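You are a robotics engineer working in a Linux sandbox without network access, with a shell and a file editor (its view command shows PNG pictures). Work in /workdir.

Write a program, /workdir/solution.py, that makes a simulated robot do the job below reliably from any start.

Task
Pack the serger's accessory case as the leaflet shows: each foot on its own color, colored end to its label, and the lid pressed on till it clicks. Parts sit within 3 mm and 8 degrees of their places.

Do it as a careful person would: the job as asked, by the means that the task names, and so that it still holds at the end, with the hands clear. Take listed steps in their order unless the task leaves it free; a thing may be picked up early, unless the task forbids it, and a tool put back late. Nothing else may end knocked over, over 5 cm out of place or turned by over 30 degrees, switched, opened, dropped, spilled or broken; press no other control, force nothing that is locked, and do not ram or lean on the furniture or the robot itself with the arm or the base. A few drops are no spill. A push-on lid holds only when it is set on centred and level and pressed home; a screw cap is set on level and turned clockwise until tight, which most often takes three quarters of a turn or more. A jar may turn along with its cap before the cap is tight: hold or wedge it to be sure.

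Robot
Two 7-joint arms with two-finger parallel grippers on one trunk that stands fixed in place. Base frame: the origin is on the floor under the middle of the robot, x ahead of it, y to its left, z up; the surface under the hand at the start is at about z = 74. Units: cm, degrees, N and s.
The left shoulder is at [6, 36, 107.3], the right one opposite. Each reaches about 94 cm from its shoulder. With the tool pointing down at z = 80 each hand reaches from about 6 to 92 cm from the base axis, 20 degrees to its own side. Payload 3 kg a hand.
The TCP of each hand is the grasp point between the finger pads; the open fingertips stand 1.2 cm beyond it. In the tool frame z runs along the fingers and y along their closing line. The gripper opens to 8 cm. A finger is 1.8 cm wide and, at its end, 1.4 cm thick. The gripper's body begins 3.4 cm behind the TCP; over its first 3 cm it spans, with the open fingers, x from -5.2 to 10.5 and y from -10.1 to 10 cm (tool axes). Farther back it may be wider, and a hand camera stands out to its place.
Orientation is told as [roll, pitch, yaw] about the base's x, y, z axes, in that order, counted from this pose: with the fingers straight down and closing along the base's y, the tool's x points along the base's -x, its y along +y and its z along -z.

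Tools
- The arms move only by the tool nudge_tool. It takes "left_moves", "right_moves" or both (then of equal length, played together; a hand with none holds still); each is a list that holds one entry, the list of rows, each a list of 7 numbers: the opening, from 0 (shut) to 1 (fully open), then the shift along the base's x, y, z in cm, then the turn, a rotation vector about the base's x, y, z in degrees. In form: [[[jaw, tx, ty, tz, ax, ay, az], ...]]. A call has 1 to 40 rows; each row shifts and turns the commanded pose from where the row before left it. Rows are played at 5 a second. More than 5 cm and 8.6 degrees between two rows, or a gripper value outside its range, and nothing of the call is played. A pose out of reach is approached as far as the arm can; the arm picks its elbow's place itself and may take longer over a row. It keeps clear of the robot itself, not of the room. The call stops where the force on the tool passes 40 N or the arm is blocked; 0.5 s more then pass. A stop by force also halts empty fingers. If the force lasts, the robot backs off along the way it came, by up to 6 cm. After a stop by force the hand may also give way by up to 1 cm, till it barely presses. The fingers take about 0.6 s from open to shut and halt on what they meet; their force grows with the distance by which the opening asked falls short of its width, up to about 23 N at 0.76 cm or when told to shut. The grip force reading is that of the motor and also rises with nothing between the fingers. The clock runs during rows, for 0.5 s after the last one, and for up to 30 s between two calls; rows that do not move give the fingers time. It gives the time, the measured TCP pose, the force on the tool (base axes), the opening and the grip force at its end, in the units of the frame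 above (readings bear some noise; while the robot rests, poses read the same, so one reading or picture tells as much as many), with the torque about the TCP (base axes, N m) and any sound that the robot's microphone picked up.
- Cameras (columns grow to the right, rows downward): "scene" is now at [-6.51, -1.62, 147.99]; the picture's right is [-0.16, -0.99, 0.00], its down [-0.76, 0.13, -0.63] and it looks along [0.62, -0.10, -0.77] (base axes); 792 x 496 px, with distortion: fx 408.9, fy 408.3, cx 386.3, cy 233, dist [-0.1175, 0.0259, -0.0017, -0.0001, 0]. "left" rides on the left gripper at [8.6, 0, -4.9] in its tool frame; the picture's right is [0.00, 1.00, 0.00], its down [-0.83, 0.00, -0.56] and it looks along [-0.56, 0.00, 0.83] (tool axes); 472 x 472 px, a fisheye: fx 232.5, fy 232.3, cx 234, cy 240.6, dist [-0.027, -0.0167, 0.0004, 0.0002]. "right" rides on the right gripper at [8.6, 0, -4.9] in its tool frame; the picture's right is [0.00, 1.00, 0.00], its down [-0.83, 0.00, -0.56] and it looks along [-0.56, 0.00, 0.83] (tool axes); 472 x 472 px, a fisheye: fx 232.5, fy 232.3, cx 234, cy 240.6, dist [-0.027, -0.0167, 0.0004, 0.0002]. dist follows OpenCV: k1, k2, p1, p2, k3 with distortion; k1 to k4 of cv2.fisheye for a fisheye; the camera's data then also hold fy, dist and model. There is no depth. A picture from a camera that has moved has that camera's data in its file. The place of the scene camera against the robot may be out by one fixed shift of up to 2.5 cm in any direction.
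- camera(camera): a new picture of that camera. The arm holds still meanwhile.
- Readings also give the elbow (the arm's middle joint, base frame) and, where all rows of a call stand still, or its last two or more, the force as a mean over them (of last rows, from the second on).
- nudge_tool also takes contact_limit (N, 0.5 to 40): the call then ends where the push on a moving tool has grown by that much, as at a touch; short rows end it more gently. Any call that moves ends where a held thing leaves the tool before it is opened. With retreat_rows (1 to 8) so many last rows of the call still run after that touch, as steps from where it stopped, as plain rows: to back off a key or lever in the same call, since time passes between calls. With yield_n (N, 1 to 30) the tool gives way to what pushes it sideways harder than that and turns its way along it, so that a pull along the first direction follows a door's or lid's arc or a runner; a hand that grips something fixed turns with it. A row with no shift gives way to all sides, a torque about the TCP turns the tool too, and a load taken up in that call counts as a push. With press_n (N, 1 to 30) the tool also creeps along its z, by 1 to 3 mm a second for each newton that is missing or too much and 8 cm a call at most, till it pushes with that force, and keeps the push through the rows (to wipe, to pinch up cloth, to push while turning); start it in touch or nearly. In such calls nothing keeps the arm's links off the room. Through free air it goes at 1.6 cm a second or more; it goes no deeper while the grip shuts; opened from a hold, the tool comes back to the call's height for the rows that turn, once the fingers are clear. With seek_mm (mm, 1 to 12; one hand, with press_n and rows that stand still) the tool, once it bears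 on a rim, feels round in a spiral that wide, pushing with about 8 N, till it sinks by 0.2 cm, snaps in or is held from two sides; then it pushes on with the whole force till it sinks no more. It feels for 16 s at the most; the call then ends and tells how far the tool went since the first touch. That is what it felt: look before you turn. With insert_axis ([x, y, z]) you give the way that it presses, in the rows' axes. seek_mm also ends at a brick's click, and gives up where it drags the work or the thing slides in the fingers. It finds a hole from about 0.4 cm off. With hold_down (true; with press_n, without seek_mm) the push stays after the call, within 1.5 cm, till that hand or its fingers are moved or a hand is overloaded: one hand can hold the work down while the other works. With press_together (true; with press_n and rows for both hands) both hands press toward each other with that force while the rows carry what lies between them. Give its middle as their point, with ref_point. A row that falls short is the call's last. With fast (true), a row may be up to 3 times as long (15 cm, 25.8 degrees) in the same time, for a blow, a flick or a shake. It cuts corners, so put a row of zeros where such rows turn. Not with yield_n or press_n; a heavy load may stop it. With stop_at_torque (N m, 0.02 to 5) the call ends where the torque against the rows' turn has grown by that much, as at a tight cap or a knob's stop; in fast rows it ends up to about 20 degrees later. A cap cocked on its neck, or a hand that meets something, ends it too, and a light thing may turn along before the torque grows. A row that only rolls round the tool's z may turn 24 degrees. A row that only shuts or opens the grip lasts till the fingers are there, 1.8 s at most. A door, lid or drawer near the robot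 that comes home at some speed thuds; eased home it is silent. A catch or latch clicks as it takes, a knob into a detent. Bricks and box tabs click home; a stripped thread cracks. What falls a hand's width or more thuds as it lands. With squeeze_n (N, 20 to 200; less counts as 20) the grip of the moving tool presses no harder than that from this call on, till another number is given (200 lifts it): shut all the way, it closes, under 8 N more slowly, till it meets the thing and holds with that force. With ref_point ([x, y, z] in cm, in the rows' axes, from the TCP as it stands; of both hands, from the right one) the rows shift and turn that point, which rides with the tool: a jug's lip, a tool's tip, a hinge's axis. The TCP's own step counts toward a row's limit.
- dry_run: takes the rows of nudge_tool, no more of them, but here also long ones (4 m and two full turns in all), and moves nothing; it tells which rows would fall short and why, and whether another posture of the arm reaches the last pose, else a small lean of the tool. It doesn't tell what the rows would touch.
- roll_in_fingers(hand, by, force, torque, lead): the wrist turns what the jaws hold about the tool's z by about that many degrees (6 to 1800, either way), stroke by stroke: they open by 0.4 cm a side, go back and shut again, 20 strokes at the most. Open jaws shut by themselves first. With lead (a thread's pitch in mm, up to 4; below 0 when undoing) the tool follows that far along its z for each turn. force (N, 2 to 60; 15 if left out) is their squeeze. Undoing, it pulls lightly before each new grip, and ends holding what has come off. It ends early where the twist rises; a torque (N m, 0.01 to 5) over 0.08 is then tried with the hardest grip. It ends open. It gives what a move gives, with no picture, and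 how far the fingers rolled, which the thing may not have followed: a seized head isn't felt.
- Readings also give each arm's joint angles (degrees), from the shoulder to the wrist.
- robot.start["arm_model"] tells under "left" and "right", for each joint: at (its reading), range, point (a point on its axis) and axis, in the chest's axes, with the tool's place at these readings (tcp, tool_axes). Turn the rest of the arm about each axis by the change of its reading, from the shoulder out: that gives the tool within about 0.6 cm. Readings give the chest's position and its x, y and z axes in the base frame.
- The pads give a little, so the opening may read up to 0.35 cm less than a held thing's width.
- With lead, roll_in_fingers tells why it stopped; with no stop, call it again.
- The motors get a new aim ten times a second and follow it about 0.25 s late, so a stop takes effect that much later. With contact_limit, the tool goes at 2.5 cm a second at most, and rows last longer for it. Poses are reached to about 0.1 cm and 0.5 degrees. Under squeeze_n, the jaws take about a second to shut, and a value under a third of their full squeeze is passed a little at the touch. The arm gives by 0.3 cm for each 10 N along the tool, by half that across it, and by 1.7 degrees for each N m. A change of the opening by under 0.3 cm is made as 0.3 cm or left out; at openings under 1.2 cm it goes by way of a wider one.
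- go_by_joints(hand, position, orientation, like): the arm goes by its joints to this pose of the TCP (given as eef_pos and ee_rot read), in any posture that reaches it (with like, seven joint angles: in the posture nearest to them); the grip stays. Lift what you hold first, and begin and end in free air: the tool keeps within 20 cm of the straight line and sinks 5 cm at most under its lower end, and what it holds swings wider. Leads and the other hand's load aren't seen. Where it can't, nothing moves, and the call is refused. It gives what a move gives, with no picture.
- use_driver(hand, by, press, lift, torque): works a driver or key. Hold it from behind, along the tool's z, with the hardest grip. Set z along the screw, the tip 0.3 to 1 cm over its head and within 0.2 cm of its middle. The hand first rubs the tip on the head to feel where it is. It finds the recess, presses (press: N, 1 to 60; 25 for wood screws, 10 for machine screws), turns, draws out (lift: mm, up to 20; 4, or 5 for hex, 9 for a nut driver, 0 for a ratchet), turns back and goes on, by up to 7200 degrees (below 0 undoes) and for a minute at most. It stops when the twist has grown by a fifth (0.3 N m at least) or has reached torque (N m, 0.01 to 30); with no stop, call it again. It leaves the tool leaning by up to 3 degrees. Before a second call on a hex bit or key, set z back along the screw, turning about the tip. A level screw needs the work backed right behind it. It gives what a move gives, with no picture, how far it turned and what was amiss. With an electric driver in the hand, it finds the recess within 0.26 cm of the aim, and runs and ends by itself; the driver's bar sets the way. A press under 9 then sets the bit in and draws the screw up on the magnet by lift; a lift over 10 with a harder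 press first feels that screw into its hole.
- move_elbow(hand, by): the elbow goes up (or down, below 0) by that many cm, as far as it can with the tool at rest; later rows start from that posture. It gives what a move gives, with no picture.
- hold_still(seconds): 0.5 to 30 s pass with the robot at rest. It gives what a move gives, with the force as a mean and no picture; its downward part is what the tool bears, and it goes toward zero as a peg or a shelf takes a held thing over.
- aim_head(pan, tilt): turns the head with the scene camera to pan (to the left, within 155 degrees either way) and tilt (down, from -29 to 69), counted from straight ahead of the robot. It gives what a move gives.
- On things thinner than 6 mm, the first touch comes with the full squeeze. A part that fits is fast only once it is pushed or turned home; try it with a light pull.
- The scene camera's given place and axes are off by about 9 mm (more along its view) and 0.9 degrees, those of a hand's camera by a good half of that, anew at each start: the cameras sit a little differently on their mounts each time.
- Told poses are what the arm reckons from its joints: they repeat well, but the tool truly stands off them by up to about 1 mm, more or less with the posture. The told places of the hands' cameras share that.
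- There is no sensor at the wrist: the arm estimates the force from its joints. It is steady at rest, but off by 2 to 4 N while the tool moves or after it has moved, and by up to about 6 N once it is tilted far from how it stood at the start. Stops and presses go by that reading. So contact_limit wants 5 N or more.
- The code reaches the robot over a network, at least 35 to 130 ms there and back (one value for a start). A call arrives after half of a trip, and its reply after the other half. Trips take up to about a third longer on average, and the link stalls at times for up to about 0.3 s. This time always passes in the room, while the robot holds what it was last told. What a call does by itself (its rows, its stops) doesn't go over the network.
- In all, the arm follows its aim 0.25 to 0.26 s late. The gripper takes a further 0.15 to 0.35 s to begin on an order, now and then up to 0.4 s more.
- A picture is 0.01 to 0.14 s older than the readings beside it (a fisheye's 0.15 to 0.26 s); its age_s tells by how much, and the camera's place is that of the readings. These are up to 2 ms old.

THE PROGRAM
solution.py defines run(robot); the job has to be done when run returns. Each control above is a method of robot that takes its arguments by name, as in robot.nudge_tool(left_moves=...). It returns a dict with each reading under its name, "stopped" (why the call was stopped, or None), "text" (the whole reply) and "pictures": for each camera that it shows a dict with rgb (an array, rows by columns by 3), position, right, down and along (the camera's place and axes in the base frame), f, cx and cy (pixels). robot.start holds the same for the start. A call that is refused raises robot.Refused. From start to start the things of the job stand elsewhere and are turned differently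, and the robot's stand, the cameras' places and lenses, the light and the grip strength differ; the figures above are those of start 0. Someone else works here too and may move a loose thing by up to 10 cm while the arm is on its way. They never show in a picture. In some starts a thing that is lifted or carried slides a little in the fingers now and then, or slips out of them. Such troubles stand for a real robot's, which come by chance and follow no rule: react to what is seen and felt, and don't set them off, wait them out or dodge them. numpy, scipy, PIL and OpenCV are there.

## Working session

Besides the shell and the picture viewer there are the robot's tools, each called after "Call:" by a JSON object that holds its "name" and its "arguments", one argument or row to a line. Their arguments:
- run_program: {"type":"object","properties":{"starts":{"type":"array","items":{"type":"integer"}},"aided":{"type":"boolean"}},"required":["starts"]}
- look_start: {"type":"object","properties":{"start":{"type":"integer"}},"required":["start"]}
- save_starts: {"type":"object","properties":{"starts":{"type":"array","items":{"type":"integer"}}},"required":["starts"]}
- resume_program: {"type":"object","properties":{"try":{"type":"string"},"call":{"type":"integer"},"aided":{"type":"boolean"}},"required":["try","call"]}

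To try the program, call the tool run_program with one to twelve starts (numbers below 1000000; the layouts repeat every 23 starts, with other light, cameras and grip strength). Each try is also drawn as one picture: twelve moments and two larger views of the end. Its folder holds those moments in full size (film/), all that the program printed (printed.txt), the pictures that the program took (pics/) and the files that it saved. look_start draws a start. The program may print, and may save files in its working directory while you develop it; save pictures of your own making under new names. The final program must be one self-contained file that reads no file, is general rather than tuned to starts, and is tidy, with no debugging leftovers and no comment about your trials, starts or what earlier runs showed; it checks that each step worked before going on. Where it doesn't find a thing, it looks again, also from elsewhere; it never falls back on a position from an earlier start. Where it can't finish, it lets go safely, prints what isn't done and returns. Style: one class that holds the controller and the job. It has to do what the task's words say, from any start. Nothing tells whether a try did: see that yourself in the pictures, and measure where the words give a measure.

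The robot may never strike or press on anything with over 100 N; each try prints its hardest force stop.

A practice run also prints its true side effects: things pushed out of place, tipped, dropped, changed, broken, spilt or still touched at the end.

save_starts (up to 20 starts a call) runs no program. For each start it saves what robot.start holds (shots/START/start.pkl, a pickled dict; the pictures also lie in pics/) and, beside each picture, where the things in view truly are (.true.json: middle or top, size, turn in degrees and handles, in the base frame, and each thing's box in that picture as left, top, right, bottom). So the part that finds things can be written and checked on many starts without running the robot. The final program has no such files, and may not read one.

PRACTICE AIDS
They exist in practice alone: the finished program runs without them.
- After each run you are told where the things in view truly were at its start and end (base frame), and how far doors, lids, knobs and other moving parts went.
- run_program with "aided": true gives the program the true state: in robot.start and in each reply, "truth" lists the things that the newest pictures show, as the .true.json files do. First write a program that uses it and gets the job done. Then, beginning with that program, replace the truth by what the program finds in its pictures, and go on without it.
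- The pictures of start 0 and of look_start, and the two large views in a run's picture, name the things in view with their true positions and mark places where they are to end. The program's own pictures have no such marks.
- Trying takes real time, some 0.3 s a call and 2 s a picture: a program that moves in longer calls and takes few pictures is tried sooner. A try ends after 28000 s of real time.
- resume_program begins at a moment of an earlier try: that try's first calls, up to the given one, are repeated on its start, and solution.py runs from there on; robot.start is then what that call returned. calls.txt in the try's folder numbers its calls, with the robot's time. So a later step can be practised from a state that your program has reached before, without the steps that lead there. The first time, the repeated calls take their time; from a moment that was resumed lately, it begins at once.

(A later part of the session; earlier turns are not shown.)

Call:
{"name": "run_program", "arguments": {
  "starts": [78,83,86,91,94,96,101,104,106,108,109,110],
  "aided": true
}}

```text
start 78: the program ran to its end; ended at 1204 s after 688 calls; force stops 0; side effects: none; picture: runs/034_start78/film.png
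truly, at the start (base frame, cm): accessory case middle [61.0, -4.0, 75.9], turned -90.0 degrees; blind hem foot middle [56.6, 17.6, 75.6], turned -152.0 degrees; elastic foot middle [53.0, 40.3, 74.7], turned -156.0 degrees; piping foot middle [62.1, 29.0, 75.6], turned 55.0 degrees; beading foot middle [77.1, 29.8, 75.7], turned 84.0 degrees; ruffle foot middle [37.7, 25.9, 74.8], turned 61.0 degrees; cording foot middle [90.7, 15.4, 74.8], turned -119.0 degrees; oil bottle middle [71.9, 15.5, 75.7], turned -12.0 degrees; needle case middle [71.6, -3.9, 75.6], turned 97.0 degrees; thimble middle [83.4, 16.1, 74.8], turned -88.0 degrees; looper brush middle [46.8, 6.3, 74.7], turned 51.0 degrees; needle inserter middle [79.3, -9.9, 75.6], turned -147.0 degrees; accessory case lid middle [66.2, -30.5, 77.7], turned 0.0 degrees; accessory board middle [66.2, -4.0, 74.4], turned -90.0 degrees
truly, at the end (base frame, cm): accessory case middle [60.8, -4.8, 75.9], turned -91.0 degrees; blind hem foot middle [58.0, 4.8, 77.1], turned -90.0 degrees; elastic foot middle [57.9, 0.9, 77.1], turned -91.0 degrees; piping foot middle [57.9, -2.9, 77.1], turned -91.0 degrees; beading foot middle [57.9, -6.6, 77.2], turned -91.0 degrees; ruffle foot middle [57.8, -10.4, 77.2], turned -90.0 degrees; cording foot middle [57.8, -14.2, 77.2], turned -91.0 degrees; oil bottle middle [62.7, 2.3, 77.2], turned -91.0 degrees; needle case middle [62.7, -6.6, 77.1], turned 89.0 degrees; thimble middle [62.5, -13.3, 77.5], turned 80.0 degrees; looper brush middle [66.2, 0.9, 77.1], turned -91.0 degrees; needle inserter middle [66.0, -10.8, 77.1], turned -91.0 degrees; accessory case lid middle [60.8, -4.8, 78.9], turned 89.0 degrees; teal t-shirt middle [64.7, -57.1, 76.8], its own corners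 (two of the hem, then the upper outer ends) [[58.4, -55.3, 74.2], [61.3, -64.0, 74.2], [64.3, -66.7, 74.1], [60.3, -48.8, 74.1]], the middle of its top edge [74.7, -59.2, 74.2], 20% lying open
The case is packed and shut.
END time 1204 calls 688 pictures 160 cpu 235 mem 331 troubles 4 blind hem foot: it slipped from the fingers; thimble: it slipped from the fingers; oil bottle: it slipped from the fingers; oil bottle: it does not go into its place

start 83: the program ran to its end; ended at 994 s after 485 calls; force stops 0; side effects: none; picture: runs/034_start83/film.png
truly, at the start (base frame, cm): accessory case middle [61.0, 6.0, 75.9], turned -90.0 degrees; blind hem foot middle [72.9, 35.5, 75.6], turned -94.0 degrees; elastic foot middle [45.7, 33.9, 74.7], turned 139.0 degrees; piping foot middle [54.0, 31.5, 75.6], turned -77.0 degrees; beading foot middle [69.4, 22.9, 75.7], turned -93.0 degrees; ruffle foot middle [34.7, 34.8, 74.8], turned -100.0 degrees; cording foot middle [52.1, 47.5, 74.8], turned 176.0 degrees; oil bottle middle [85.2, 34.5, 74.8], turned 84.0 degrees; needle case middle [73.2, 9.3, 75.6], turned 1.0 degrees; thimble middle [90.6, 27.6, 75.1], turned -92.0 degrees; looper brush middle [76.6, -7.4, 75.6], turned 53.0 degrees; needle inserter middle [58.6, 38.4, 75.6], turned -103.0 degrees; accessory case lid middle [66.2, -20.5, 77.7], turned 0.0 degrees; accessory board middle [66.2, 6.0, 74.4], turned -90.0 degrees; accessory case leaflet middle [94.3, 2.1, 87.3], turned -88.0 degrees; teal t-shirt middle [64.7, -47.1, 76.8], its own corners (two of the hem, then the upper outer ends) [[58.4, -45.3, 74.2], [61.3, -54.0, 74.2], [64.3, -56.7, 74.1], [60.3, -38.9, 74.1]], the middle of its top edge [74.7, -49.2, 74.2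], 20% lying open
truly, at the end (base frame, cm): accessory case middle [60.9, 6.1, 75.9], turned -89.0 degrees; blind hem foot middle [57.7, 15.5, 77.1], turned -90.0 degrees; elastic foot middle [57.8, 11.7, 77.1], turned -90.0 degrees; piping foot middle [57.8, 7.9, 77.1], turned -89.0 degrees; beading foot middle [57.9, 4.2, 77.2], turned -89.0 degrees; ruffle foot middle [58.0, 0.3, 77.2], turned -89.0 degrees; cording foot middle [58.1, -3.5, 77.2], turned -89.0 degrees; oil bottle middle [62.6, 13.2, 77.2], turned -90.0 degrees; needle case middle [62.7, 4.3, 77.1], turned -89.0 degrees; thimble middle [62.9, -2.5, 77.5], turned 51.0 degrees; looper brush middle [66.1, 11.8, 77.1], turned -89.0 degrees; needle inserter middle [66.3, 0.1, 77.1], turned -89.0 degrees; accessory case lid middle [60.9, 6.1, 78.9], turned 91.0 degrees; teal t-shirt middle [64.7, -47.1, 76.8], its own corners (two of the hem, then the upper outer ends) [[58.4, -45.3, 74.2], [61.3, -54.0, 74.2], [64.3, -56.7, 74.1], [60.3, -38.9, 74.1]], the middle of its top edge [74.7, -49.2, 74.2], 20% lying open
The case is packed and shut.
END time 994 calls 485 pictures 133 cpu 258 mem 304 troubles 3 piping foot: it does not sit in the fingers as it should; thimble: there is no way to grip it

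start 86: the program ran to its end; ended at 898 s after 506 calls; force stops 0; side effects: none; picture: runs/034_start86/film.png
truly, at the start (base frame, cm): accessory case middle [66.0, 1.0, 75.9], turned -90.0 degrees; blind hem foot middle [60.3, 30.3, 75.6], turned 127.0 degrees; elastic foot middle [79.9, 40.0, 75.3], turned 55.0 degrees; piping foot middle [94.2, 28.4, 74.7], turned -164.0 degrees; beading foot middle [73.5, 19.4, 75.7], turned 3.0 degrees; ruffle foot middle [50.5, 33.0, 74.8], turned 103.0 degrees; cording foot middle [67.2, 15.8, 75.7], turned -89.0 degrees; oil bottle middle [79.2, 29.4, 75.7], turned 34.0 degrees; needle case middle [79.9, 9.1, 75.6], turned -144.0 degrees; thimble middle [65.4, 25.0, 76.0], turned 34.0 degrees; looper brush middle [81.2, -3.0, 75.6], turned -86.0 degrees; needle inserter middle [68.4, 41.8, 75.2], turned 95.0 degrees; accessory case lid middle [68.9, -24.5, 77.7], turned -176.0 degrees; accessory board middle [71.2, 1.0, 74.4], turned -90.0 degrees; teal t-shirt middle [69.7, -52.1, 76.8], its own corners (two of the hem, then the upper outer ends) [[63.4, -50.3, 74.2], [66.3, -59.0, 74.2], [69.3, -61.7, 74.1], [65.3, -43.9, 74.1]], the middle of its top edge [79.7, -54.2, 74.2], 20% lying open
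truly, at the end (base frame, cm): accessory case middle [66.0, 1.0, 75.9], turned -90.0 degrees; blind hem foot middle [63.0, 10.6, 77.1], turned -90.0 degrees; elastic foot middle [63.0, 6.7, 77.1], turned -90.0 degrees; piping foot middle [63.0, 2.9, 77.1], turned -90.0 degrees; beading foot middle [63.0, -0.9, 77.2], turned -90.0 degrees; ruffle foot middle [63.0, -4.7, 77.2], turned -90.0 degrees; cording foot middle [63.0, -8.5, 77.2], turned -90.0 degrees; oil bottle middle [67.8, 8.1, 77.2], turned -90.0 degrees; needle case middle [67.8, -0.7, 77.1], turned 90.0 degrees; thimble middle [67.8, -7.4, 77.5], turned -166.0 degrees; looper brush middle [71.2, 6.8, 77.1], turned -90.0 degrees; needle inserter middle [71.3, -5.0, 77.1], turned -90.0 degrees; accessory case lid middle [66.0, 1.0, 78.9], turned -90.0 degrees; teal t-shirt middle [69.7, -52.1, 76.8], its own corners (two of the hem, then the upper outer ends) [[63.4, -50.3, 74.2], [66.3, -59.0, 74.2], [69.3, -61.7, 74.1], [65.3, -43.9, 74.1]], the middle of its top edge [79.7, -54.2, 74.2], 20% lying open
The case is packed and shut.
END time 898 calls 506 pictures 116 cpu 154 mem 333 troubles 0

start 91: the program ran to its end; ended at 889 s after 502 calls; force stops 1, the hardest at 40 N; side effects: none; picture: runs/034_start91/film.png
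truly, at the start (base frame, cm): accessory case middle [61.0, 6.0, 75.9], turned -90.0 degrees; blind hem foot middle [87.9, 28.7, 74.7], turned 135.0 degrees; elastic foot middle [44.7, 10.4, 74.7], turned -156.0 degrees; piping foot middle [67.2, 39.9, 75.6], turned -78.0 degrees; beading foot middle [49.9, 38.7, 75.3], turned -74.0 degrees; ruffle foot middle [76.1, 38.5, 75.7], turned 173.0 degrees; cording foot middle [79.8, 29.7, 75.7], turned -20.0 degrees; oil bottle middle [45.1, 32.7, 74.8], turned -161.0 degrees; needle case middle [75.7, 16.0, 75.6], turned -95.0 degrees; thimble middle [79.7, 0.6, 76.0], turned -41.0 degrees; looper brush middle [78.2, -7.2, 75.6], turned 51.0 degrees; needle inserter middle [62.4, 45.8, 75.2], turned 34.0 degrees; accessory case lid middle [52.1, -21.9, 77.5], turned 88.0 degrees; accessory board middle [66.2, 6.0, 74.4], turned -90.0 degrees
truly, at the end (base frame, cm): accessory case middle [60.9, 6.0, 75.9], turned -89.0 degrees; blind hem foot middle [57.8, 15.5, 77.1], turned -89.0 degrees; elastic foot middle [57.8, 11.7, 77.1], turned -89.0 degrees; piping foot middle [57.9, 7.9, 77.1], turned -89.0 degrees; beading foot middle [57.9, 4.1, 77.2], turned -89.0 degrees; ruffle foot middle [57.9, 0.3, 77.2], turned -89.0 degrees; cording foot middle [58.0, -3.5, 77.2], turned -90.0 degrees; oil bottle middle [62.6, 13.2, 77.2], turned -89.0 degrees; needle case middle [62.7, 4.3, 77.1], turned -89.0 degrees; thimble middle [62.8, -2.5, 77.5], turned 173.0 degrees; looper brush middle [66.2, 11.7, 77.2], turned -89.0 degrees; needle inserter middle [66.3, 0.0, 77.1], turned -89.0 degrees; accessory case lid middle [60.9, 6.0, 78.9], turned 91.0 degrees; teal t-shirt middle [64.7, -47.1, 76.8], its own corners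 (two of the hem, then the upper outer ends) [[58.4, -45.3, 74.2], [61.3, -54.0, 74.2], [64.3, -56.7, 74.1], [60.3, -38.9, 74.1]], the middle of its top edge [74.7, -49.2, 74.2], 20% lying open
The case is packed and shut.
END time 889 calls 502 pictures 125 cpu 166 mem 324 troubles 0

start 94: the program ran to its end; ended at 989 s after 555 calls; force stops 0; side effects: none; picture: runs/034_start94/film.png
truly, at the start (base frame, cm): accessory case middle [60.9, 5.1, 75.9], turned -91.0 degrees; blind hem foot middle [52.1, 33.1, 75.6], turned 88.0 degrees; elastic foot middle [66.4, 51.4, 74.7], turned 131.0 degrees; piping foot middle [73.9, 35.2, 75.6], turned 120.0 degrees; beading foot middle [52.7, 39.8, 75.7], turned -12.0 degrees; ruffle foot middle [61.3, 37.1, 75.7], turned 68.0 degrees; cording foot middle [48.3, 49.6, 74.8], turned -73.0 degrees; oil bottle middle [31.6, 27.1, 74.8], turned -160.0 degrees; needle case middle [75.8, 11.1, 75.6], turned -33.0 degrees; thimble middle [61.5, 32.9, 76.0], turned 89.0 degrees; looper brush middle [80.6, -5.3, 75.6], turned -86.0 degrees; needle inserter middle [82.0, 30.2, 75.5], turned -77.0 degrees; accessory case lid middle [60.5, -22.0, 77.7], turned -35.0 degrees; accessory board middle [66.1, 5.0, 74.4], turned -91.0 degrees; accessory case leaflet middle [94.2, 3.5, 87.3], turned -88.0 degrees
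truly, at the end (base frame, cm): accessory case middle [60.6, 5.0, 75.9], turned -90.0 degrees; blind hem foot middle [57.7, 14.5, 77.1], turned -90.0 degrees; elastic foot middle [57.6, 10.7, 77.1], turned -90.0 degrees; piping foot middle [57.6, 7.0, 77.1], turned -90.0 degrees; beading foot middle [57.6, 3.2, 77.2], turned -90.0 degrees; ruffle foot middle [57.6, -0.7, 77.2], turned -90.0 degrees; cording foot middle [57.6, -4.4, 77.2], turned -90.0 degrees; oil bottle middle [62.4, 12.1, 77.2], turned -91.0 degrees; needle case middle [62.4, 3.2, 77.1], turned -90.0 degrees; thimble middle [62.3, -3.5, 77.5], turned -81.0 degrees; looper brush middle [65.8, 10.7, 77.1], turned -90.0 degrees; needle inserter middle [65.8, -1.0, 77.1], turned -90.0 degrees; accessory case lid middle [60.6, 5.0, 78.9], turned -90.0 degrees; teal t-shirt middle [64.7, -47.1, 76.8], its own corners (two of the hem, then the upper outer ends) [[58.4, -45.3, 74.2], [61.3, -54.0, 74.2], [64.3, -56.7, 74.1], [60.3, -38.9, 74.1]], the middle of its top edge [74.7, -49.2, 74.2], 20% lying open
The case is packed and shut.
END time 989 calls 555 pictures 127 cpu 170 mem 313 troubles 2 piping foot: it does not sit in the fingers as it should; lid: it does not go into its place

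start 96: the program ran to its end; ended at 1005 s after 530 calls; force stops 0; side effects: none; picture: runs/034_start96/film.png
truly, at the start (base frame, cm): accessory case middle [70.9, -9.7, 75.9], turned -91.0 degrees; blind hem foot middle [85.1, 23.8, 75.6], turned -48.0 degrees; elastic foot middle [83.1, 32.5, 74.7], turned 156.0 degrees; piping foot middle [60.3, 28.4, 75.2], turned -159.0 degrees; beading foot middle [92.7, 24.2, 75.3], turned -112.0 degrees; ruffle foot middle [82.4, 14.5, 75.7], turned -152.0 degrees; cording foot middle [74.0, 16.2, 75.7], turned -32.0 degrees; oil bottle middle [58.8, 19.8, 75.2], turned -96.0 degrees; needle case middle [85.7, 0.2, 75.6], turned -96.0 degrees; thimble middle [61.7, 36.2, 75.1], turned 86.0 degrees; looper brush middle [83.9, -19.1, 75.6], turned 83.0 degrees; needle inserter middle [89.5, 12.5, 75.6], turned -131.0 degrees; accessory case lid middle [75.9, -38.7, 77.7], turned 25.0 degrees; accessory board middle [76.1, -9.7, 74.4], turned -91.0 degrees; teal t-shirt middle [74.7, -62.1, 76.8], its own corners (two of the hem, then the upper outer ends) [[68.4, -60.3, 74.2], [71.3, -69.0, 74.2], [74.3, -71.7, 74.1], [70.3, -53.8, 74.1]], the middle of its top edge [84.7, -64.2, 74.2], 20% lying open
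truly, at the end (base frame, cm): accessory case middle [70.9, -9.7, 75.9], turned -91.0 degrees; blind hem foot middle [68.0, -0.1, 77.1], turned -90.0 degrees; elastic foot middle [67.9, -4.0, 77.1], turned -91.0 degrees; piping foot middle [67.9, -7.8, 77.1], turned -90.0 degrees; beading foot middle [67.9, -11.5, 77.2], turned -91.0 degrees; ruffle foot middle [67.8, -15.4, 77.2], turned -90.0 degrees; cording foot middle [67.8, -19.1, 77.2], turned -90.0 degrees; oil bottle middle [72.7, -2.5, 77.2], turned -92.0 degrees; needle case middle [72.7, -11.5, 77.1], turned -90.0 degrees; thimble middle [72.6, -18.1, 77.5], turned 13.0 degrees; looper brush middle [76.3, -4.0, 77.1], turned -90.0 degrees; needle inserter middle [76.1, -15.8, 77.1], turned -91.0 degrees; accessory case lid middle [70.9, -9.7, 78.9], turned 89.0 degrees; teal t-shirt middle [74.7, -62.1, 76.8], its own corners (two of the hem, then the upper outer ends) [[68.4, -60.3, 74.2], [71.3, -69.0, 74.2], [74.3, -71.7, 74.1], [70.3, -53.8, 74.1]], the middle of its top edge [84.7, -64.2, 74.2], 20% lying open
The case is packed and shut.
END time 1005 calls 530 pictures 124 cpu 164 mem 346 troubles 0

start 101: the program ran to its end; ended at 894 s after 497 calls; force stops 0; side effects: none; picture: runs/034_start101/film.png
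truly, at the start (base frame, cm): accessory case middle [61.0, -4.0, 75.9], turned -90.0 degrees; blind hem foot middle [56.6, 17.6, 75.6], turned -152.0 degrees; elastic foot middle [53.0, 40.3, 74.7], turned -156.0 degrees; piping foot middle [62.1, 29.0, 75.6], turned 55.0 degrees; beading foot middle [77.1, 29.8, 75.7], turned 84.0 degrees; ruffle foot middle [37.8, 25.9, 74.8], turned 61.0 degrees; cording foot middle [90.7, 15.3, 74.8], turned -119.0 degrees; oil bottle middle [71.9, 15.5, 75.7], turned -12.0 degrees; needle case middle [71.6, -3.9, 75.6], turned 97.0 degrees; thimble middle [83.4, 16.0, 74.8], turned -88.0 degrees; looper brush middle [46.8, 6.3, 74.7], turned 51.0 degrees; needle inserter middle [79.3, -9.9, 75.6], turned -147.0 degrees; accessory case lid middle [66.2, -30.5, 77.7], turned 0.0 degrees; accessory board middle [66.2, -4.0, 74.4], turned -90.0 degrees
truly, at the end (base frame, cm): accessory case middle [61.0, -4.0, 75.9], turned -90.0 degrees; blind hem foot middle [58.0, 5.5, 77.1], turned -90.0 degrees; elastic foot middle [58.0, 1.7, 77.1], turned -90.0 degrees; piping foot middle [58.0, -2.1, 77.1], turned -90.0 degrees; beading foot middle [58.1, -6.0, 77.2], turned -90.0 degrees; ruffle foot middle [58.1, -9.8, 77.2], turned -89.0 degrees; cording foot middle [58.0, -13.6, 77.2], turned -90.0 degrees; oil bottle middle [62.9, 3.1, 77.2], turned -90.0 degrees; needle case middle [62.8, -5.8, 77.1], turned 90.0 degrees; thimble middle [62.9, -12.6, 77.5], turned -104.0 degrees; looper brush middle [66.4, 1.7, 77.1], turned -90.0 degrees; needle inserter middle [66.4, -10.1, 77.1], turned -90.0 degrees; accessory case lid middle [61.0, -4.0, 78.9], turned 90.0 degrees; teal t-shirt middle [64.7, -57.1, 76.8], its own corners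 (two of the hem, then the upper outer ends) [[58.4, -55.3, 74.2], [61.3, -64.0, 74.2], [64.3, -66.7, 74.1], [60.3, -48.9, 74.1]], the middle of its top edge [74.7, -59.2, 74.2], 20% lying open
The case is packed and shut.
END time 894 calls 497 pictures 115 cpu 150 mem 314 troubles 0

start 104: the program ran to its end; ended at 1055 s after 555 calls; force stops 0; side effects: none; picture: runs/034_start104/film.png
truly, at the start (base frame, cm): accessory case middle [70.3, 3.6, 75.9], turned 88.0 degrees; blind hem foot middle [61.7, 44.1, 74.7], turned -10.0 degrees; elastic foot middle [62.7, 21.4, 75.6], turned 124.0 degrees; piping foot middle [86.0, 38.0, 75.6], turned -13.0 degrees; beading foot middle [58.2, 30.7, 74.8], turned 98.0 degrees; ruffle foot middle [92.9, 35.9, 75.3], turned 46.0 degrees; cording foot middle [71.4, 44.6, 74.8], turned -62.0 degrees; oil bottle middle [73.5, 33.4, 75.7], turned 134.0 degrees; needle case middle [86.6, 10.0, 75.6], turned 27.0 degrees; thimble middle [57.5, 6.6, 75.1], turned -175.0 degrees; looper brush middle [93.1, 22.1, 74.7], turned 82.0 degrees; needle inserter middle [81.9, 31.7, 75.6], turned 87.0 degrees; accessory case lid middle [79.3, -27.9, 77.7], turned 81.0 degrees; accessory board middle [76.2, 1.0, 74.4], turned -90.0 degrees; accessory case leaflet middle [104.0, -7.2, 87.3], turned -89.0 degrees
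truly, at the end (base frame, cm): accessory case middle [70.3, 3.7, 75.9], turned 88.0 degrees; blind hem foot middle [73.0, -5.9, 77.1], turned 88.0 degrees; elastic foot middle [73.1, -2.1, 77.1], turned 88.0 degrees; piping foot middle [73.2, 1.7, 77.1], turned 88.0 degrees; beading foot middle [73.4, 5.4, 77.2], turned 88.0 degrees; ruffle foot middle [73.5, 9.2, 77.2], turned 88.0 degrees; cording foot middle [73.6, 13.1, 77.2], turned 88.0 degrees; oil bottle middle [68.3, -3.4, 77.2], turned 87.0 degrees; needle case middle [68.6, 5.5, 77.1], turned 88.0 degrees; thimble middle [68.8, 12.2, 77.5], turned -130.0 degrees; looper brush middle [64.9, -1.8, 77.1], turned 88.0 degrees; needle inserter middle [65.3, 9.9, 77.1], turned 88.0 degrees; accessory case lid middle [70.3, 3.7, 78.9], turned 88.0 degrees; teal t-shirt middle [74.7, -52.1, 76.8], its own corners (two of the hem, then the upper outer ends) [[68.4, -50.3, 74.2], [71.3, -59.0, 74.2], [74.3, -61.7, 74.1], [70.3, -43.9, 74.1]], the middle of its top edge [84.7, -54.2, 74.2], 20% lying open
The case is packed and shut.
END time 1055 calls 555 pictures 127 cpu 198 mem 312 troubles 2 cording foot: it slipped from the fingers; ruffle foot: it does not go into its place

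start 106: the program ran to its end; ended at 872 s after 488 calls; force stops 0; side effects: none; picture: runs/034_start106/film.png
truly, at the start (base frame, cm): accessory case middle [61.0, 6.0, 75.9], turned -90.0 degrees; blind hem foot middle [72.9, 35.5, 75.6], turned -94.0 degrees; elastic foot middle [45.7, 33.9, 74.7], turned 139.0 degrees; piping foot middle [54.0, 31.5, 75.6], turned -77.0 degrees; beading foot middle [69.4, 22.9, 75.7], turned -93.0 degrees; ruffle foot middle [34.7, 34.8, 74.8], turned -100.0 degrees; cording foot middle [52.1, 47.5, 74.8], turned 176.0 degrees; oil bottle middle [85.2, 34.5, 74.8], turned 84.0 degrees; needle case middle [73.2, 9.3, 75.6], turned 1.0 degrees; thimble middle [90.6, 27.6, 75.1], turned -92.0 degrees; looper brush middle [76.6, -7.4, 75.6], turned 53.0 degrees; needle inserter middle [58.6, 38.4, 75.6], turned -103.0 degrees; accessory case lid middle [66.2, -20.5, 77.7], turned 0.0 degrees; accessory board middle [66.2, 6.0, 74.4], turned -90.0 degrees
truly, at the end (base frame, cm): accessory case middle [60.9, 6.0, 75.9], turned -90.0 degrees; blind hem foot middle [57.8, 15.5, 77.1], turned -90.0 degrees; elastic foot middle [57.8, 11.7, 77.1], turned -91.0 degrees; piping foot middle [57.9, 7.9, 77.1], turned -90.0 degrees; beading foot middle [57.8, 4.1, 77.2], turned -89.0 degrees; ruffle foot middle [57.9, 0.3, 77.2], turned -90.0 degrees; cording foot middle [57.9, -3.5, 77.2], turned -90.0 degrees; oil bottle middle [62.6, 13.2, 77.2], turned -90.0 degrees; needle case middle [62.7, 4.2, 77.1], turned -90.0 degrees; thimble middle [62.8, -2.4, 77.5], turned -150.0 degrees; looper brush middle [66.1, 11.8, 77.1], turned -90.0 degrees; needle inserter middle [66.1, 0.0, 77.1], turned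 -90.0 degrees; accessory case lid middle [60.9, 6.0, 78.9], turned 90.0 degrees; teal t-shirt middle [64.7, -47.1, 76.8], its own corners (two of the hem, then the upper outer ends) [[58.4, -45.3, 74.2], [61.3, -54.0, 74.2], [64.3, -56.7, 74.1], [60.3, -38.9, 74.1]], the middle of its top edge [74.7, -49.2, 74.2], 20% lying open
The case is packed and shut.
END time 872 calls 488 pictures 109 cpu 154 mem 286 troubles 0

start 108: the program ran to its end; ended at 1150 s after 657 calls; force stops 0; side effects: none; picture: runs/034_start108/film.png
truly, at the start (base frame, cm): accessory case middle [61.6, -9.1, 75.9], turned -80.0 degrees; blind hem foot middle [82.5, 10.9, 75.2], turned -69.0 degrees; elastic foot middle [56.1, 27.2, 75.6], turned 27.0 degrees; piping foot middle [82.5, 17.9, 75.2], turned 154.0 degrees; beading foot middle [47.9, 30.5, 74.8], turned 29.0 degrees; ruffle foot middle [41.9, 22.9, 74.8], turned -63.0 degrees; cording foot middle [70.2, 16.4, 75.7], turned -96.0 degrees; oil bottle middle [71.6, 29.6, 75.2], turned 177.0 degrees; needle case middle [75.6, 0.4, 75.6], turned -95.0 degrees; thimble middle [62.2, 15.0, 76.0], turned 137.0 degrees; looper brush middle [78.7, -11.7, 75.6], turned -92.0 degrees; needle inserter middle [65.8, 22.6, 75.6], turned -130.0 degrees; accessory case lid middle [66.2, -36.2, 77.7], turned 0.0 degrees; accessory board middle [66.1, -9.7, 74.4], turned -90.0 degrees; accessory case leaflet middle [94.3, -13.8, 87.3], turned -88.0 degrees
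truly, at the end (base frame, cm): accessory case middle [61.7, -9.1, 75.9], turned -80.0 degrees; blind hem foot middle [57.1, -0.2, 77.1], turned -80.0 degrees; elastic foot middle [57.7, -4.0, 77.1], turned -80.0 degrees; piping foot middle [58.4, -7.7, 77.1], turned -80.0 degrees; beading foot middle [59.0, -11.4, 77.2], turned -81.0 degrees; ruffle foot middle [59.6, -15.2, 77.2], turned -79.0 degrees; cording foot middle [60.3, -18.9, 77.2], turned -80.0 degrees; oil bottle middle [62.3, -1.8, 77.2], turned -80.0 degrees; needle case middle [63.8, -10.5, 77.1], turned -80.0 degrees; thimble middle [64.8, -17.2, 77.5], turned -45.0 degrees; looper brush middle [66.0, -2.5, 77.1], turned -80.0 degrees; needle inserter middle [67.9, -14.1, 77.1], turned -80.0 degrees; accessory case lid middle [61.7, -9.1, 78.9], turned 100.0 degrees; teal t-shirt middle [64.7, -62.1, 76.8], its own corners (two of the hem, then the upper outer ends) [[58.4, -60.3, 74.2], [61.3, -69.0, 74.2], [64.3, -71.7, 74.1], [60.3, -53.9, 74.1]], the middle of its top edge [74.7, -64.2, 74.2], 20% lying open
The case is packed and shut.
END time 1150 calls 657 pictures 160 cpu 268 mem 326 troubles 2 cording foot: it slipped from the fingers; needle case: it does not go into its place

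start 109: the program ran to its end; ended at 1140 s after 609 calls; force stops 0; side effects: none; picture: runs/034_start109/film.png
truly, at the start (base frame, cm): accessory case middle [66.0, 1.0, 75.9], turned -90.0 degrees; blind hem foot middle [60.3, 30.3, 75.6], turned 128.0 degrees; elastic foot middle [79.9, 40.0, 75.3], turned 55.0 degrees; piping foot middle [94.1, 28.5, 74.7], turned -164.0 degrees; beading foot middle [73.5, 19.4, 75.7], turned 3.0 degrees; ruffle foot middle [50.5, 33.1, 74.8], turned 103.0 degrees; cording foot middle [67.2, 15.8, 75.7], turned -89.0 degrees; oil bottle middle [79.2, 29.5, 75.7], turned 34.0 degrees; needle case middle [79.9, 9.1, 75.6], turned -144.0 degrees; thimble middle [65.4, 25.0, 76.0], turned 34.0 degrees; looper brush middle [81.2, -3.0, 75.6], turned -86.0 degrees; needle inserter middle [68.4, 41.8, 75.2], turned 95.0 degrees; accessory case lid middle [68.9, -24.5, 77.7], turned -176.0 degrees; accessory board middle [71.2, 1.0, 74.4], turned -90.0 degrees
truly, at the end (base frame, cm): accessory case middle [66.0, 1.1, 75.9], turned -90.0 degrees; blind hem foot middle [62.9, 10.5, 77.1], turned -90.0 degrees; elastic foot middle [62.9, 6.7, 77.1], turned -90.0 degrees; piping foot middle [62.9, 2.9, 77.1], turned -90.0 degrees; beading foot middle [62.9, -0.9, 77.2], turned -90.0 degrees; ruffle foot middle [63.0, -4.7, 77.2], turned -90.0 degrees; cording foot middle [63.1, -8.4, 77.2], turned -89.0 degrees; oil bottle middle [67.7, 8.3, 77.2], turned -90.0 degrees; needle case middle [67.7, -0.7, 77.1], turned 90.0 degrees; thimble middle [67.8, -7.4, 77.5], turned 37.0 degrees; looper brush middle [71.2, 6.7, 77.1], turned -90.0 degrees; needle inserter middle [71.3, -4.9, 77.1], turned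 -90.0 degrees; accessory case lid middle [66.0, 1.1, 78.9], turned -90.0 degrees; teal t-shirt middle [69.7, -52.1, 76.8], its own corners (two of the hem, then the upper outer ends) [[63.4, -50.3, 74.2], [66.3, -59.0, 74.2], [69.3, -61.7, 74.1], [65.3, -43.8, 74.1]], the middle of its top edge [79.7, -54.2, 74.2], 20% lying open
The case is packed and shut.
END time 1140 calls 609 pictures 141 cpu 216 mem 318 troubles 2 ruffle foot: it slipped from the fingers; looper brush: it does not go into its place

start 110: the program ran to its end; ended at 889 s after 474 calls; force stops 1, the hardest at 40 N; side effects: none; picture: runs/034_start110/film.png
truly, at the start (base frame, cm): accessory case middle [66.0, 6.0, 75.9], turned -90.0 degrees; blind hem foot middle [94.0, 35.5, 74.7], turned -72.0 degrees; elastic foot middle [56.8, 35.9, 75.6], turned -152.0 degrees; piping foot middle [67.7, 22.7, 75.6], turned 177.0 degrees; beading foot middle [75.5, 33.5, 75.7], turned -132.0 degrees; ruffle foot middle [53.9, 51.0, 74.8], turned 9.0 degrees; cording foot middle [79.4, 22.5, 75.7], turned -67.0 degrees; oil bottle middle [65.6, 46.4, 75.2], turned 41.0 degrees; needle case middle [80.7, 16.0, 75.6], turned -95.0 degrees; thimble middle [80.8, 35.6, 76.0], turned -78.0 degrees; looper brush middle [76.9, -15.3, 75.6], turned 90.0 degrees; needle inserter middle [91.3, 25.8, 74.7], turned 83.0 degrees; accessory case lid middle [65.3, -21.8, 77.7], turned 81.0 degrees; accessory board middle [71.2, 6.0, 74.4], turned -90.0 degrees; accessory case leaflet middle [98.8, -3.1, 87.3], turned -91.0 degrees; teal t-shirt middle [69.7, -47.1, 76.8], its own corners (two of the hem, then the upper outer ends) [[63.4, -45.3, 74.2], [66.3, -54.0, 74.2], [69.3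, -56.7, 74.1], [65.3, -38.9, 74.1]], the middle of its top edge [79.7, -49.2, 74.2], 20% lying open
truly, at the end (base frame, cm): accessory case middle [66.0, 6.0, 75.9], turned -90.0 degrees; blind hem foot middle [63.0, 15.6, 77.1], turned -90.0 degrees; elastic foot middle [63.0, 11.7, 77.1], turned -90.0 degrees; piping foot middle [63.0, 8.0, 77.1], turned -90.0 degrees; beading foot middle [63.0, 4.2, 77.2], turned -90.0 degrees; ruffle foot middle [63.1, 0.3, 77.2], turned -90.0 degrees; cording foot middle [63.1, -3.5, 77.2], turned -90.0 degrees; oil bottle middle [67.8, 13.2, 77.2], turned -90.0 degrees; needle case middle [67.8, 4.2, 77.1], turned -90.0 degrees; thimble middle [67.8, -2.6, 77.5], turned -83.0 degrees; looper brush middle [71.3, 11.7, 77.1], turned -90.0 degrees; needle inserter middle [71.4, 0.0, 77.1], turned -90.0 degrees; accessory case lid middle [66.0, 6.0, 78.9], turned 90.0 degrees; teal t-shirt middle [69.7, -47.1, 76.8], its own corners (two of the hem, then the upper outer ends) [[63.4, -45.3, 74.2], [66.3, -54.0, 74.2], [69.3, -56.7, 74.1], [65.3, -38.9, 74.1]], the middle of its top edge [79.7, -49.2, 74.2], 20% lying open
The case is packed and shut.
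END time 889 calls 474 pictures 115 cpu 163 mem 333 troubles 0
```

```bash
cd /workdir; cp -r src tmp/src_034; cat dev/final_pos.py | head -30; python3 dev/final_pos.py 034 | tail -20; for s in 91 110; do grep -n -B6 -A4 "      ! .*force\|      ! .*N" runs/034_start$s/trace.txt | grep -v "None snap" | tail -24 | cut -c1-220; echo; done
```

```text
"""true places of the parts in the case at the last inspection: python3 dev/final_pos.py RUNPREFIX.."""
exec(open('/workdir/dev/vis1.py').read())
import os
R=[]
for run in sorted(os.listdir('/workdir/runs')):
    if not any(run.startswith(a) for a in sys.argv[1:]) or not os.path.exists(f'/workdir/runs/{run}/log.pkl'): continue
    L=load(run); T={}
    for e in L:
        for t in e['truth']: T[t['name']]=t
    c=T['accessory case']; case=pose_of((*c['centre'][:2],74.9),Z*c['yaw'])
    if abs((c['yaw']-heading(L[-1]['case'][:3,0])+180)%360-180)>90: case=case@pose_of(turn=Z*180)
    row=[]
    for th in PARTS:
        t=T[th.name]; row.append([*(carry(inv(case@th.seat),t['centre'])-(0,0,th.model.high[2]/2)),t['tilt']])
    R.append(row); b=np.array(row[-1]); print(run,'brush',b.round(2),'inserter',np.round(row[-2],2))
R=np.array(R)
for i,th in enumerate(PARTS):
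    x=R[:,i]; x=x[norm(x[:,:2],axis=1)<1]
    print(th.name.ljust(16),len(x),'median',np.median(x,0).round(2),'min',x.min(0).round(2),'max',x.max(0).round(2))
034_start108 brush [-0.04  0.13  0.07  0.  ] inserter [ 0.09 -0.03 -0.    0.  ]
034_start109 brush [ 0.   -0.05  0.07  0.  ] inserter [-0.13  0.05 -0.    0.  ]
034_start110 brush [ 0.   -0.05  0.07  0.  ] inserter [ 0.07  0.05 -0.    0.  ]
034_start78 brush [-0.09 -0.15  0.07  0.  ] inserter [-0.12 -0.15 -0.    0.  ]
034_start83 brush [-0.01  0.05  0.07  0.  ] inserter [-0.04 -0.05 -0.    0.  ]
034_start86 brush [ 0.   -0.15  0.07  0.  ] inserter [-0.03 -0.05 -0.    0.  ]
034_start91 brush [0.09 0.05 0.17 2.  ] inserter [ 0.06 -0.06 -0.    0.  ]
034_start94 brush [ 0.   -0.05  0.07  0.  ] inserter [ 0.07 -0.05 -0.    0.  ]
034_start96 brush [-0.09 -0.05  0.07  0.  ] inserter [-0.02 -0.04 -0.    0.  ]
piping foot      12 median [-0.01  0.   -0.01  0.  ] min [-0.13 -0.1  -0.01  0.  ] max [ 0.07  0.05 -0.01  0.  ]
elastic foot     12 median [-0.03  0.    0.01  0.  ] min [-0.13 -0.1   0.01  0.  ] max [0.07 0.05 0.01 0.  ]
blind hem foot   12 median [-0.03  0.   -0.05  0.  ] min [-0.1  -0.1  -0.05  0.  ] max [ 0.17  0.05 -0.05  0.  ]
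cording foot     12 median [-0.01  0.    0.03  0.  ] min [-0.1  -0.1   0.03  0.  ] max [0.07 0.1  0.03 0.  ]
ruffle foot      12 median [-0.03  0.    0.03  0.  ] min [-0.13 -0.1   0.03  0.  ] max [0.07 0.05 0.03 0.  ]
beading foot     12 median [-0.03 -0.   -0.01  0.  ] min [-0.1  -0.1  -0.01  0.  ] max [ 0.07  0.15 -0.01  0.  ]
thimble          12 median [-0.05  0.01 -0.    0.  ] min [-0.15 -0.07 -0.    0.  ] max [ 0.05  0.13 -0.    0.  ]
needle case      12 median [-0.03 -0.05 -0.03  0.  ] min [-0.08 -0.09 -0.03  0.  ] max [ 0.09  0.07 -0.03  0.  ]
oil bottle       12 median [ 0.02 -0.05 -0.05  0.  ] min [-0.05 -0.17 -0.05  0.  ] max [ 0.08  0.11 -0.05  0.  ]
needle inserter  12 median [-0.02 -0.05 -0.    0.  ] min [-0.13 -0.15 -0.    0.  ] max [ 0.09  0.05 -0.    0.  ]
looper brush     12 median [ 0.   -0.05  0.07  0.  ] min [-0.1  -0.15  0.07  0.  ] max [0.09 0.13 0.17 2.  ]
33-  83   172s l choose_plan direct ax1 skew 0 pitch 10 roll 0 open 4.2/1.8 str 48.9 tw 52 -> [58.  8.] pitch 10 tw 72 (0.2s)
34-      shut 1.72
35-  87   181s l pick width 1.72/1.78 (0.0s)
36-  89   185s l measure_load held change [-0.   -0.03 -0.    0.   -0.    0.  ] err [ 0.04  0.09 -0.07] dyaw -0.8 tilt 0.2/0; goal [ 0.05  0.03 -0.03  0.  ]; case err [-0.13 -0.04  0.  ] dyaw 0.2 tilt 0.0/0 (0.2s)
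37-  91   189s l press to 0.20: z 0.22 F 1.1 (0.0s)
38-  92   190s l press to -0.35: z 0.02 F 8.4 (0.0s)
39:      ! 93 stopped in row 5 (left hand): the force on the tool passed its limit at 40 N (the rea None []
40-  93   192s l press to -0.03: z 0.02 F 0.2 (0.0s)
41-  99   199s l check_seat piping foot True err [-0.03  0.11  0.01] dyaw -0.8 tilt 0.0/0 distinct True off  (0.2s)
42--- elastic foot failures 0
43- 100   199s l choose_plan direct ax1 skew 0 pitch 10 roll 0 open 4.2/1.8 str 42.0 tw 15 -> [58. 12.] pitch 10 tw 69 (0.1s)

155-      shut 2.35
156- 327   592s l pick width 2.35/2.30 (0.0s)
157- 329   596s l measure_load held change [ 0.01  0.04  0.01  0.    0.   -0.  ] err [0.07 0.11 0.04] dyaw -1.2 tilt 0.1/0; goal [-0.11 -0.09  0.01 -0.12]; case err [0.06 0.1  0.  ] dyaw -0.3 tilt 0.0/0 (0.6s)
158- 331   600s l press to 0.20: z 0.21 F -1.2 (0.0s)
159- 332   602s l press to -0.35: z 0.14 F 10.4 (0.0s)
160- 333   604s l press to 0.09: z 0.14 F 2.7 (0.0s)
161:      ! 334 stopped in row 1 (left hand): the force on the tool passed its limit at 40 N (the rea None []
162- 339   612s l check_seat oil bottle True err [0.03 0.2  0.05] dyaw -0.2 tilt 0.0/0 distinct True off  (0.2s)
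163--- needle inserter failures 0
164- 340   612s l choose_plan RELOC ax0 skew 0 pitch 29 roll -0 open 8.0/6.8 str 70.7 tw -135 -> [64. 32.] pitch 29 tw 48 (0.8s)
165- 344   630s l sight needle inserter at [91.5 25.8 74. ] err [-0.   -0.22  0.  ] dyaw -0.2 tilt 0.0/0 (1.5s)
```

```bash
cd /workdir && for s in 83 94; do grep -B9 -A8 "does not sit" runs/034_start$s/trace.txt | cut -c1-200; echo; done; grep -c "NOT THERE" runs/034*/trace.txt
```

```text
  60   102s r survey mat [66.17  5.96 73.98] leaflet [94.64  2.09 73.96] true [94.3, 2.1, 87.3] (45.4s)
-- piping foot failures 0
      joints right [ -1. -30. -24. 154. -14.  54. -14.] -> [ -7. -28. -18. 154. -10.  54. -17.] [ 0.01  0.   -0.01] [0.0, -0.2, 0.2] None
  63   136s l choose_plan direct ax1 skew 0 pitch -0 roll 0 open 4.2/1.8 str 40.7 tw 62 -> [58.  8.] pitch 0 tw 73 (0.2s)
  67   143s l sight piping foot at [54.  31.5 74.9] err [ 0.04  0.03 -0.01] dyaw -1.1 tilt 0.0/0 (1.1s)
  68   143s l choose_plan direct ax1 skew 0 pitch -0 roll 0 open 4.2/1.8 str 40.7 tw -118 -> [58.  8.] pitch 0 tw -107 (0.2s)
  70   148s l sight piping foot at [54.  31.5 74.9] err [ 0.03  0.03 -0.01] dyaw -1.0 tilt 0.0/0 (1.6s)
  71   148s l choose_plan direct ax1 skew 0 pitch -0 roll 0 open 4.2/1.8 str 40.7 tw -118 -> [58.  8.] pitch 0 tw -107 (0.2s)
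      shut 0.0
  75   157s l TROUBLE in pick: it does not sit in the fingers as it should
-- piping foot failures 1
  78   160s l find_case_again  (5.5s)
  79   160s l choose_plan direct ax1 skew 0 pitch -10 roll 0 open 4.2/1.8 str 43.9 tw -119 -> [58.  8.] pitch -10 tw -109 (0.2s)
  83   173s l sight piping foot NOT THERE (1.1s)
  87   179s l note piping foot w 3.1 at [58.1 24.5 74.9] err [-0.11 -0.13 -0.01] dyaw 1.4 tilt 0.0/0 (0.0s)
  87   179s l hunt  (1.3s)
-- piping foot failures 2
  88   179s l choose_plan direct ax1 skew 0 pitch -0 roll 0 open 4.2/1.8 str 45.7 tw 71 -> [58.  8.] pitch 0 tw 73 (0.1s)

  60   105s r survey mat [66.14  5.02 74.02] leaflet [94.75  3.58 73.95] true [94.2, 3.5, 87.3] (47.9s)
-- piping foot failures 0
      joints right [ -1. -29. -24. 153. -14.  54. -14.] -> [ -7. -28. -18. 154. -10.  54. -17.] [-0.03  0.08 -0.03] [-0.1, 0.1, 0.1] None
  63   139s l choose_plan direct ax1 skew 0 pitch -0 roll 0 open 4.2/1.8 str 60.0 tw -104 -> [58.  7.] pitch -0 tw 73 (0.2s)
  67   149s l sight piping foot at [73.9 35.4 74.9] err [-0.11 -0.16  0.02] dyaw 0.1 tilt 0.0/0 (1.2s)
  68   149s l choose_plan direct ax1 skew 0 pitch -0 roll 0 open 4.2/1.8 str 59.9 tw -104 -> [58.  7.] pitch -0 tw 73 (0.2s)
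  70   154s l sight piping foot at [73.9 35.4 74.9] err [-0.11 -0.16  0.02] dyaw 0.1 tilt 0.0/0 (1.5s)
  71   154s l choose_plan direct ax1 skew 0 pitch -0 roll 0 open 4.2/1.8 str 59.9 tw -104 -> [58.  7.] pitch -0 tw 73 (0.1s)
      shut 0.0
  75   164s l TROUBLE in pick: it does not sit in the fingers as it should
-- piping foot failures 1
  78   168s l find_case_again  (4.9s)
  79   168s l choose_plan direct ax1 skew 0 pitch -0 roll 0 open 3.0/1.8 str 59.9 tw -104 -> [58.  7.] pitch -0 tw 73 (0.2s)
  83   180s l sight piping foot NOT THERE (1.1s)
  87   186s l note piping foot w 4.1 at [68.4 39.1 74.9] err [ 0.04 -0.01  0.02] dyaw -0.6 tilt 0.0/0 (0.0s)
  87   186s l hunt  (1.3s)
-- piping foot failures 2
  88   186s l choose_plan direct ax1 skew 0 pitch -0 roll 0 open 3.0/1.8 str 54.5 tw 75 -> [58.  7.] pitch 0 tw -107 (0.2s)

runs/034_start101/trace.txt:1
runs/034_start104/trace.txt:0
runs/034_start106/trace.txt:0
runs/034_start108/trace.txt:1
runs/034_start109/trace.txt:0
runs/034_start110/trace.txt:0
runs/034_start78/trace.txt:1
runs/034_start83/trace.txt:1
runs/034_start86/trace.txt:0
runs/034_start91/trace.txt:3
runs/034_start94/trace.txt:1
runs/034_start96/trace.txt:0
```

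```bash
cd /workdir && grep -n "40 N" runs/034_start91/calls.txt runs/034_start110/calls.txt | cut -c1-600; sed -n 90,96p runs/034_start91/calls.txt | cut -c1-300; ls runs/034_start91; grep -l "passed its limit" runs/0[123]*/trace.txt; grep -h -B3 -A2 "passed its limit" runs/019*/trace.txt runs/02[1-9]*/trace.txt runs/030*/trace.txt | cut -c1-160 | head -40
```

```text
90 186.9 s nudge_tool
91 188.7 s nudge_tool
92 190.5 s nudge_tool
93 192.0 s nudge_tool
94 193.2 s nudge_tool
95 194.2 s nudge_tool
96 195.4 s nudge_tool
calls.txt
film
film.png
log.pkl
pics
printed.txt
solution.py
trace.txt
runs/016_start0/trace.txt
runs/016_start5/trace.txt
runs/017_start11/trace.txt
runs/017_start22/trace.txt
runs/017_start4/trace.txt
runs/018_start2/trace.txt
runs/018_start5/trace.txt
runs/018_start6/trace.txt
runs/018_start8/trace.txt
runs/034_start110/trace.txt
runs/034_start91/trace.txt
```

```bash
cd /workdir && grep -rh "passed its limit" runs/*/trace.txt runs/*/printed.txt | cut -c1-330 | head -20; sed -n 78,100p runs/034_start91/calls.txt; grep -n -A12 "check_seat piping" runs/034_start91/trace.txt | cut -c1-200
```

```text
      ! 64 stopped in row 5 (left hand): the force on the tool passed its limit at 40 N (the readings are from after the stop); the commanded pose is now the measured one None ['right hand out of reach, approached as far as the arm can: row 4 (row 4: the arm would meet the other arm; short by 0.8 cm and 0.0 degrees)']
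      ! 647 stopped in row 1 (right hand): the force on the tool passed its limit at 40 N (the readings are from after the stop); the commanded pose is now the measured one None []
      ! 84 stopped in row 4 (left hand): the force on the tool passed its limit at 40 N (the readings are from after the stop) (hand on the other arm); the commanded pose is now the measured one None []
      ! 103 stopped in row 6 (left hand): the force on the tool passed its limit at 41 N (the readings are from after the stop); the commanded pose is now the measured one None []
      ! 75 stopped in row 5 (left hand): the force on the tool passed its limit at 40 N (the readings are from after the stop); the commanded pose is now the measured one None []
      ! 86 stopped in row 6 (left hand): the force on the tool passed its limit at 40 N (the readings are from after the stop); the commanded pose is now the measured one None []
      ! 323 stopped in row 5 (left hand): the force on the tool passed its limit at 53 N (the readings are from after the stop); the commanded pose is now the measured one None []
      ! 562 stopped in row 1 (right hand): the force on the tool passed its limit at 51 N (the readings are from after the stop); the commanded pose is now the measured one None []
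      ! 582 stopped in row 1 (right hand): the force on the tool passed its limit at 60 N (the readings are from after the stop); the commanded pose is now the measured one None []
      ! 778 stopped in row 1 (left hand): the force on the tool passed its limit at 51 N (the readings are from after the stop); the commanded pose is now the measured one None []
      ! 334 stopped in row 1 (left hand): the force on the tool passed its limit at 40 N (the rea None []
      ! 93 stopped in row 5 (left hand): the force on the tool passed its limit at 40 N (the rea None []
      ! 740 stopped in row 6 (right hand): the force on the tool passed its limit at 40 N (the readings are from after the stop); the commanded pose is now the measured one None []
78 166.9 s nudge_tool
79 167.0 s camera
80 168.4 s dry_run
81 172.5 s nudge_tool
82 172.6 s camera
83 174.5 s dry_run
84 175.5 s nudge_tool
85 178.7 s nudge_tool
86 179.9 s nudge_tool
87 180.9 s nudge_tool
88 184.8 s nudge_tool
89 184.8 s camera
90 186.9 s nudge_tool
91 188.7 s nudge_tool
92 190.5 s nudge_tool
93 192.0 s nudge_tool
94 193.2 s nudge_tool
95 194.2 s nudge_tool
96 195.4 s nudge_tool
97 195.5 s camera
98 199.2 s nudge_tool
99 199.3 s camera
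100 199.9 s dry_run
41:  99   199s l check_seat piping foot True err [-0.03  0.11  0.01] dyaw -0.8 tilt 0.0/0 distinct True off  (0.2s)
42--- elastic foot failures 0
43- 100   199s l choose_plan direct ax1 skew 0 pitch 10 roll 0 open 4.2/1.8 str 42.0 tw 15 -> [58. 12.] pitch 10 tw 69 (0.1s)
44- 104   206s l sight elastic foot at [44.7 10.4 74. ] err [-0.   -0.04 -0.01] dyaw -0.1 tilt 0.0/0 (1.1s)
45- 105   206s l choose_plan direct ax1 skew 0 pitch 10 roll 0 open 4.2/1.8 str 41.9 tw 15 -> [58. 12.] pitch 10 tw 69 (0.1s)
46- 107   211s l sight elastic foot at [44.7 10.4 74. ] err [-0.   -0.04 -0.01] dyaw -0.0 tilt 0.0/0 (1.6s)
47- 108   211s l choose_plan direct ax1 skew 0 pitch 10 roll 0 open 4.2/1.8 str 41.9 tw 15 -> [58. 12.] pitch 10 tw 69 (0.1s)
48-      shut 1.72
49- 112   220s l pick width 1.72/1.78 (0.0s)
50- 114   224s l measure_load held change [ 0.   -0.02  0.   -0.    0.    0.  ] err [0.07 0.09 0.02] dyaw -0.2 tilt 0.2/0; goal [ 0.01 -0.02 -0.03  0.32]; case err [-0.08 -0.04  0.  ] dyaw 0.2 tilt 0.
51- 116   228s l press to 0.20: z 0.21 F 0.7 (0.0s)
52- 117   230s l press to -0.35: z 0.06 F 10.0 (0.0s)
53- 118   232s l press to 0.01: z 0.06 F 3.6 (0.0s)
--
228: 471   833s l check_seat piping foot True err [-0.07  0.11  0.01] dyaw -0.3 tilt 0.0/0 distinct True off  (0.2s)
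229- 471   833s l check_seat elastic foot True err [-0.01  0.11 -0.01] dyaw -0.3 tilt 0.0/0 distinct True off  (0.1s)
230- 471   833s l check_seat blind hem foot True err [-0.06  0.11  0.05] dyaw -0.3 tilt 0.0/0 distinct True off  (0.1s)
231- 471   833s l check_seat oil bottle True err [-0.08 -0.01  0.05] dyaw -0.3 tilt 0.0/0 distinct True off  (0.2s)
232- 471   833s l check_seat looper brush True err [-0.23 -0.09 -0.17] dyaw -0.3 tilt 0.0/2 distinct True off  (0.1s)
233- 475   841s l check_seat cording foot True err [-0.04  0.11 -0.03] dyaw 0.8 tilt 0.0/0 distinct True off  (0.2s)
234- 475   841s l check_seat ruffle foot True err [ 0.01  0.11 -0.03] dyaw -0.2 tilt 0.0/0 distinct True off  (0.1s)
235- 475   841s l check_seat beading foot True err [-0.05  0.11  0.01] dyaw -0.2 tilt 0.0/0 distinct True off  (0.1s)
236- 475   841s l check_seat thimble True err [-0.03  0.15  0.  ] dyaw 0.0 tilt 0.0/0 distinct True off  (0.1s)
237- 475   841s l check_seat needle case True err [-0.07 -0.03  0.03] dyaw -0.2 tilt 0.0/0 distinct True off  (0.1s)
238- 475   841s l check_seat needle inserter True err [-0.21 -0.07  0.  ] dyaw -0.2 tilt 0.0/0 distinct True off  (0.1s)
239--- lid failures 0
240- 476   841s l choose_plan direct ax1 skew 2 pitch -0 roll 0 open 3.9/1.5 str 65.4 tw 4 -> [61.  6.] pitch -0 tw -16 (0.1s)
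```

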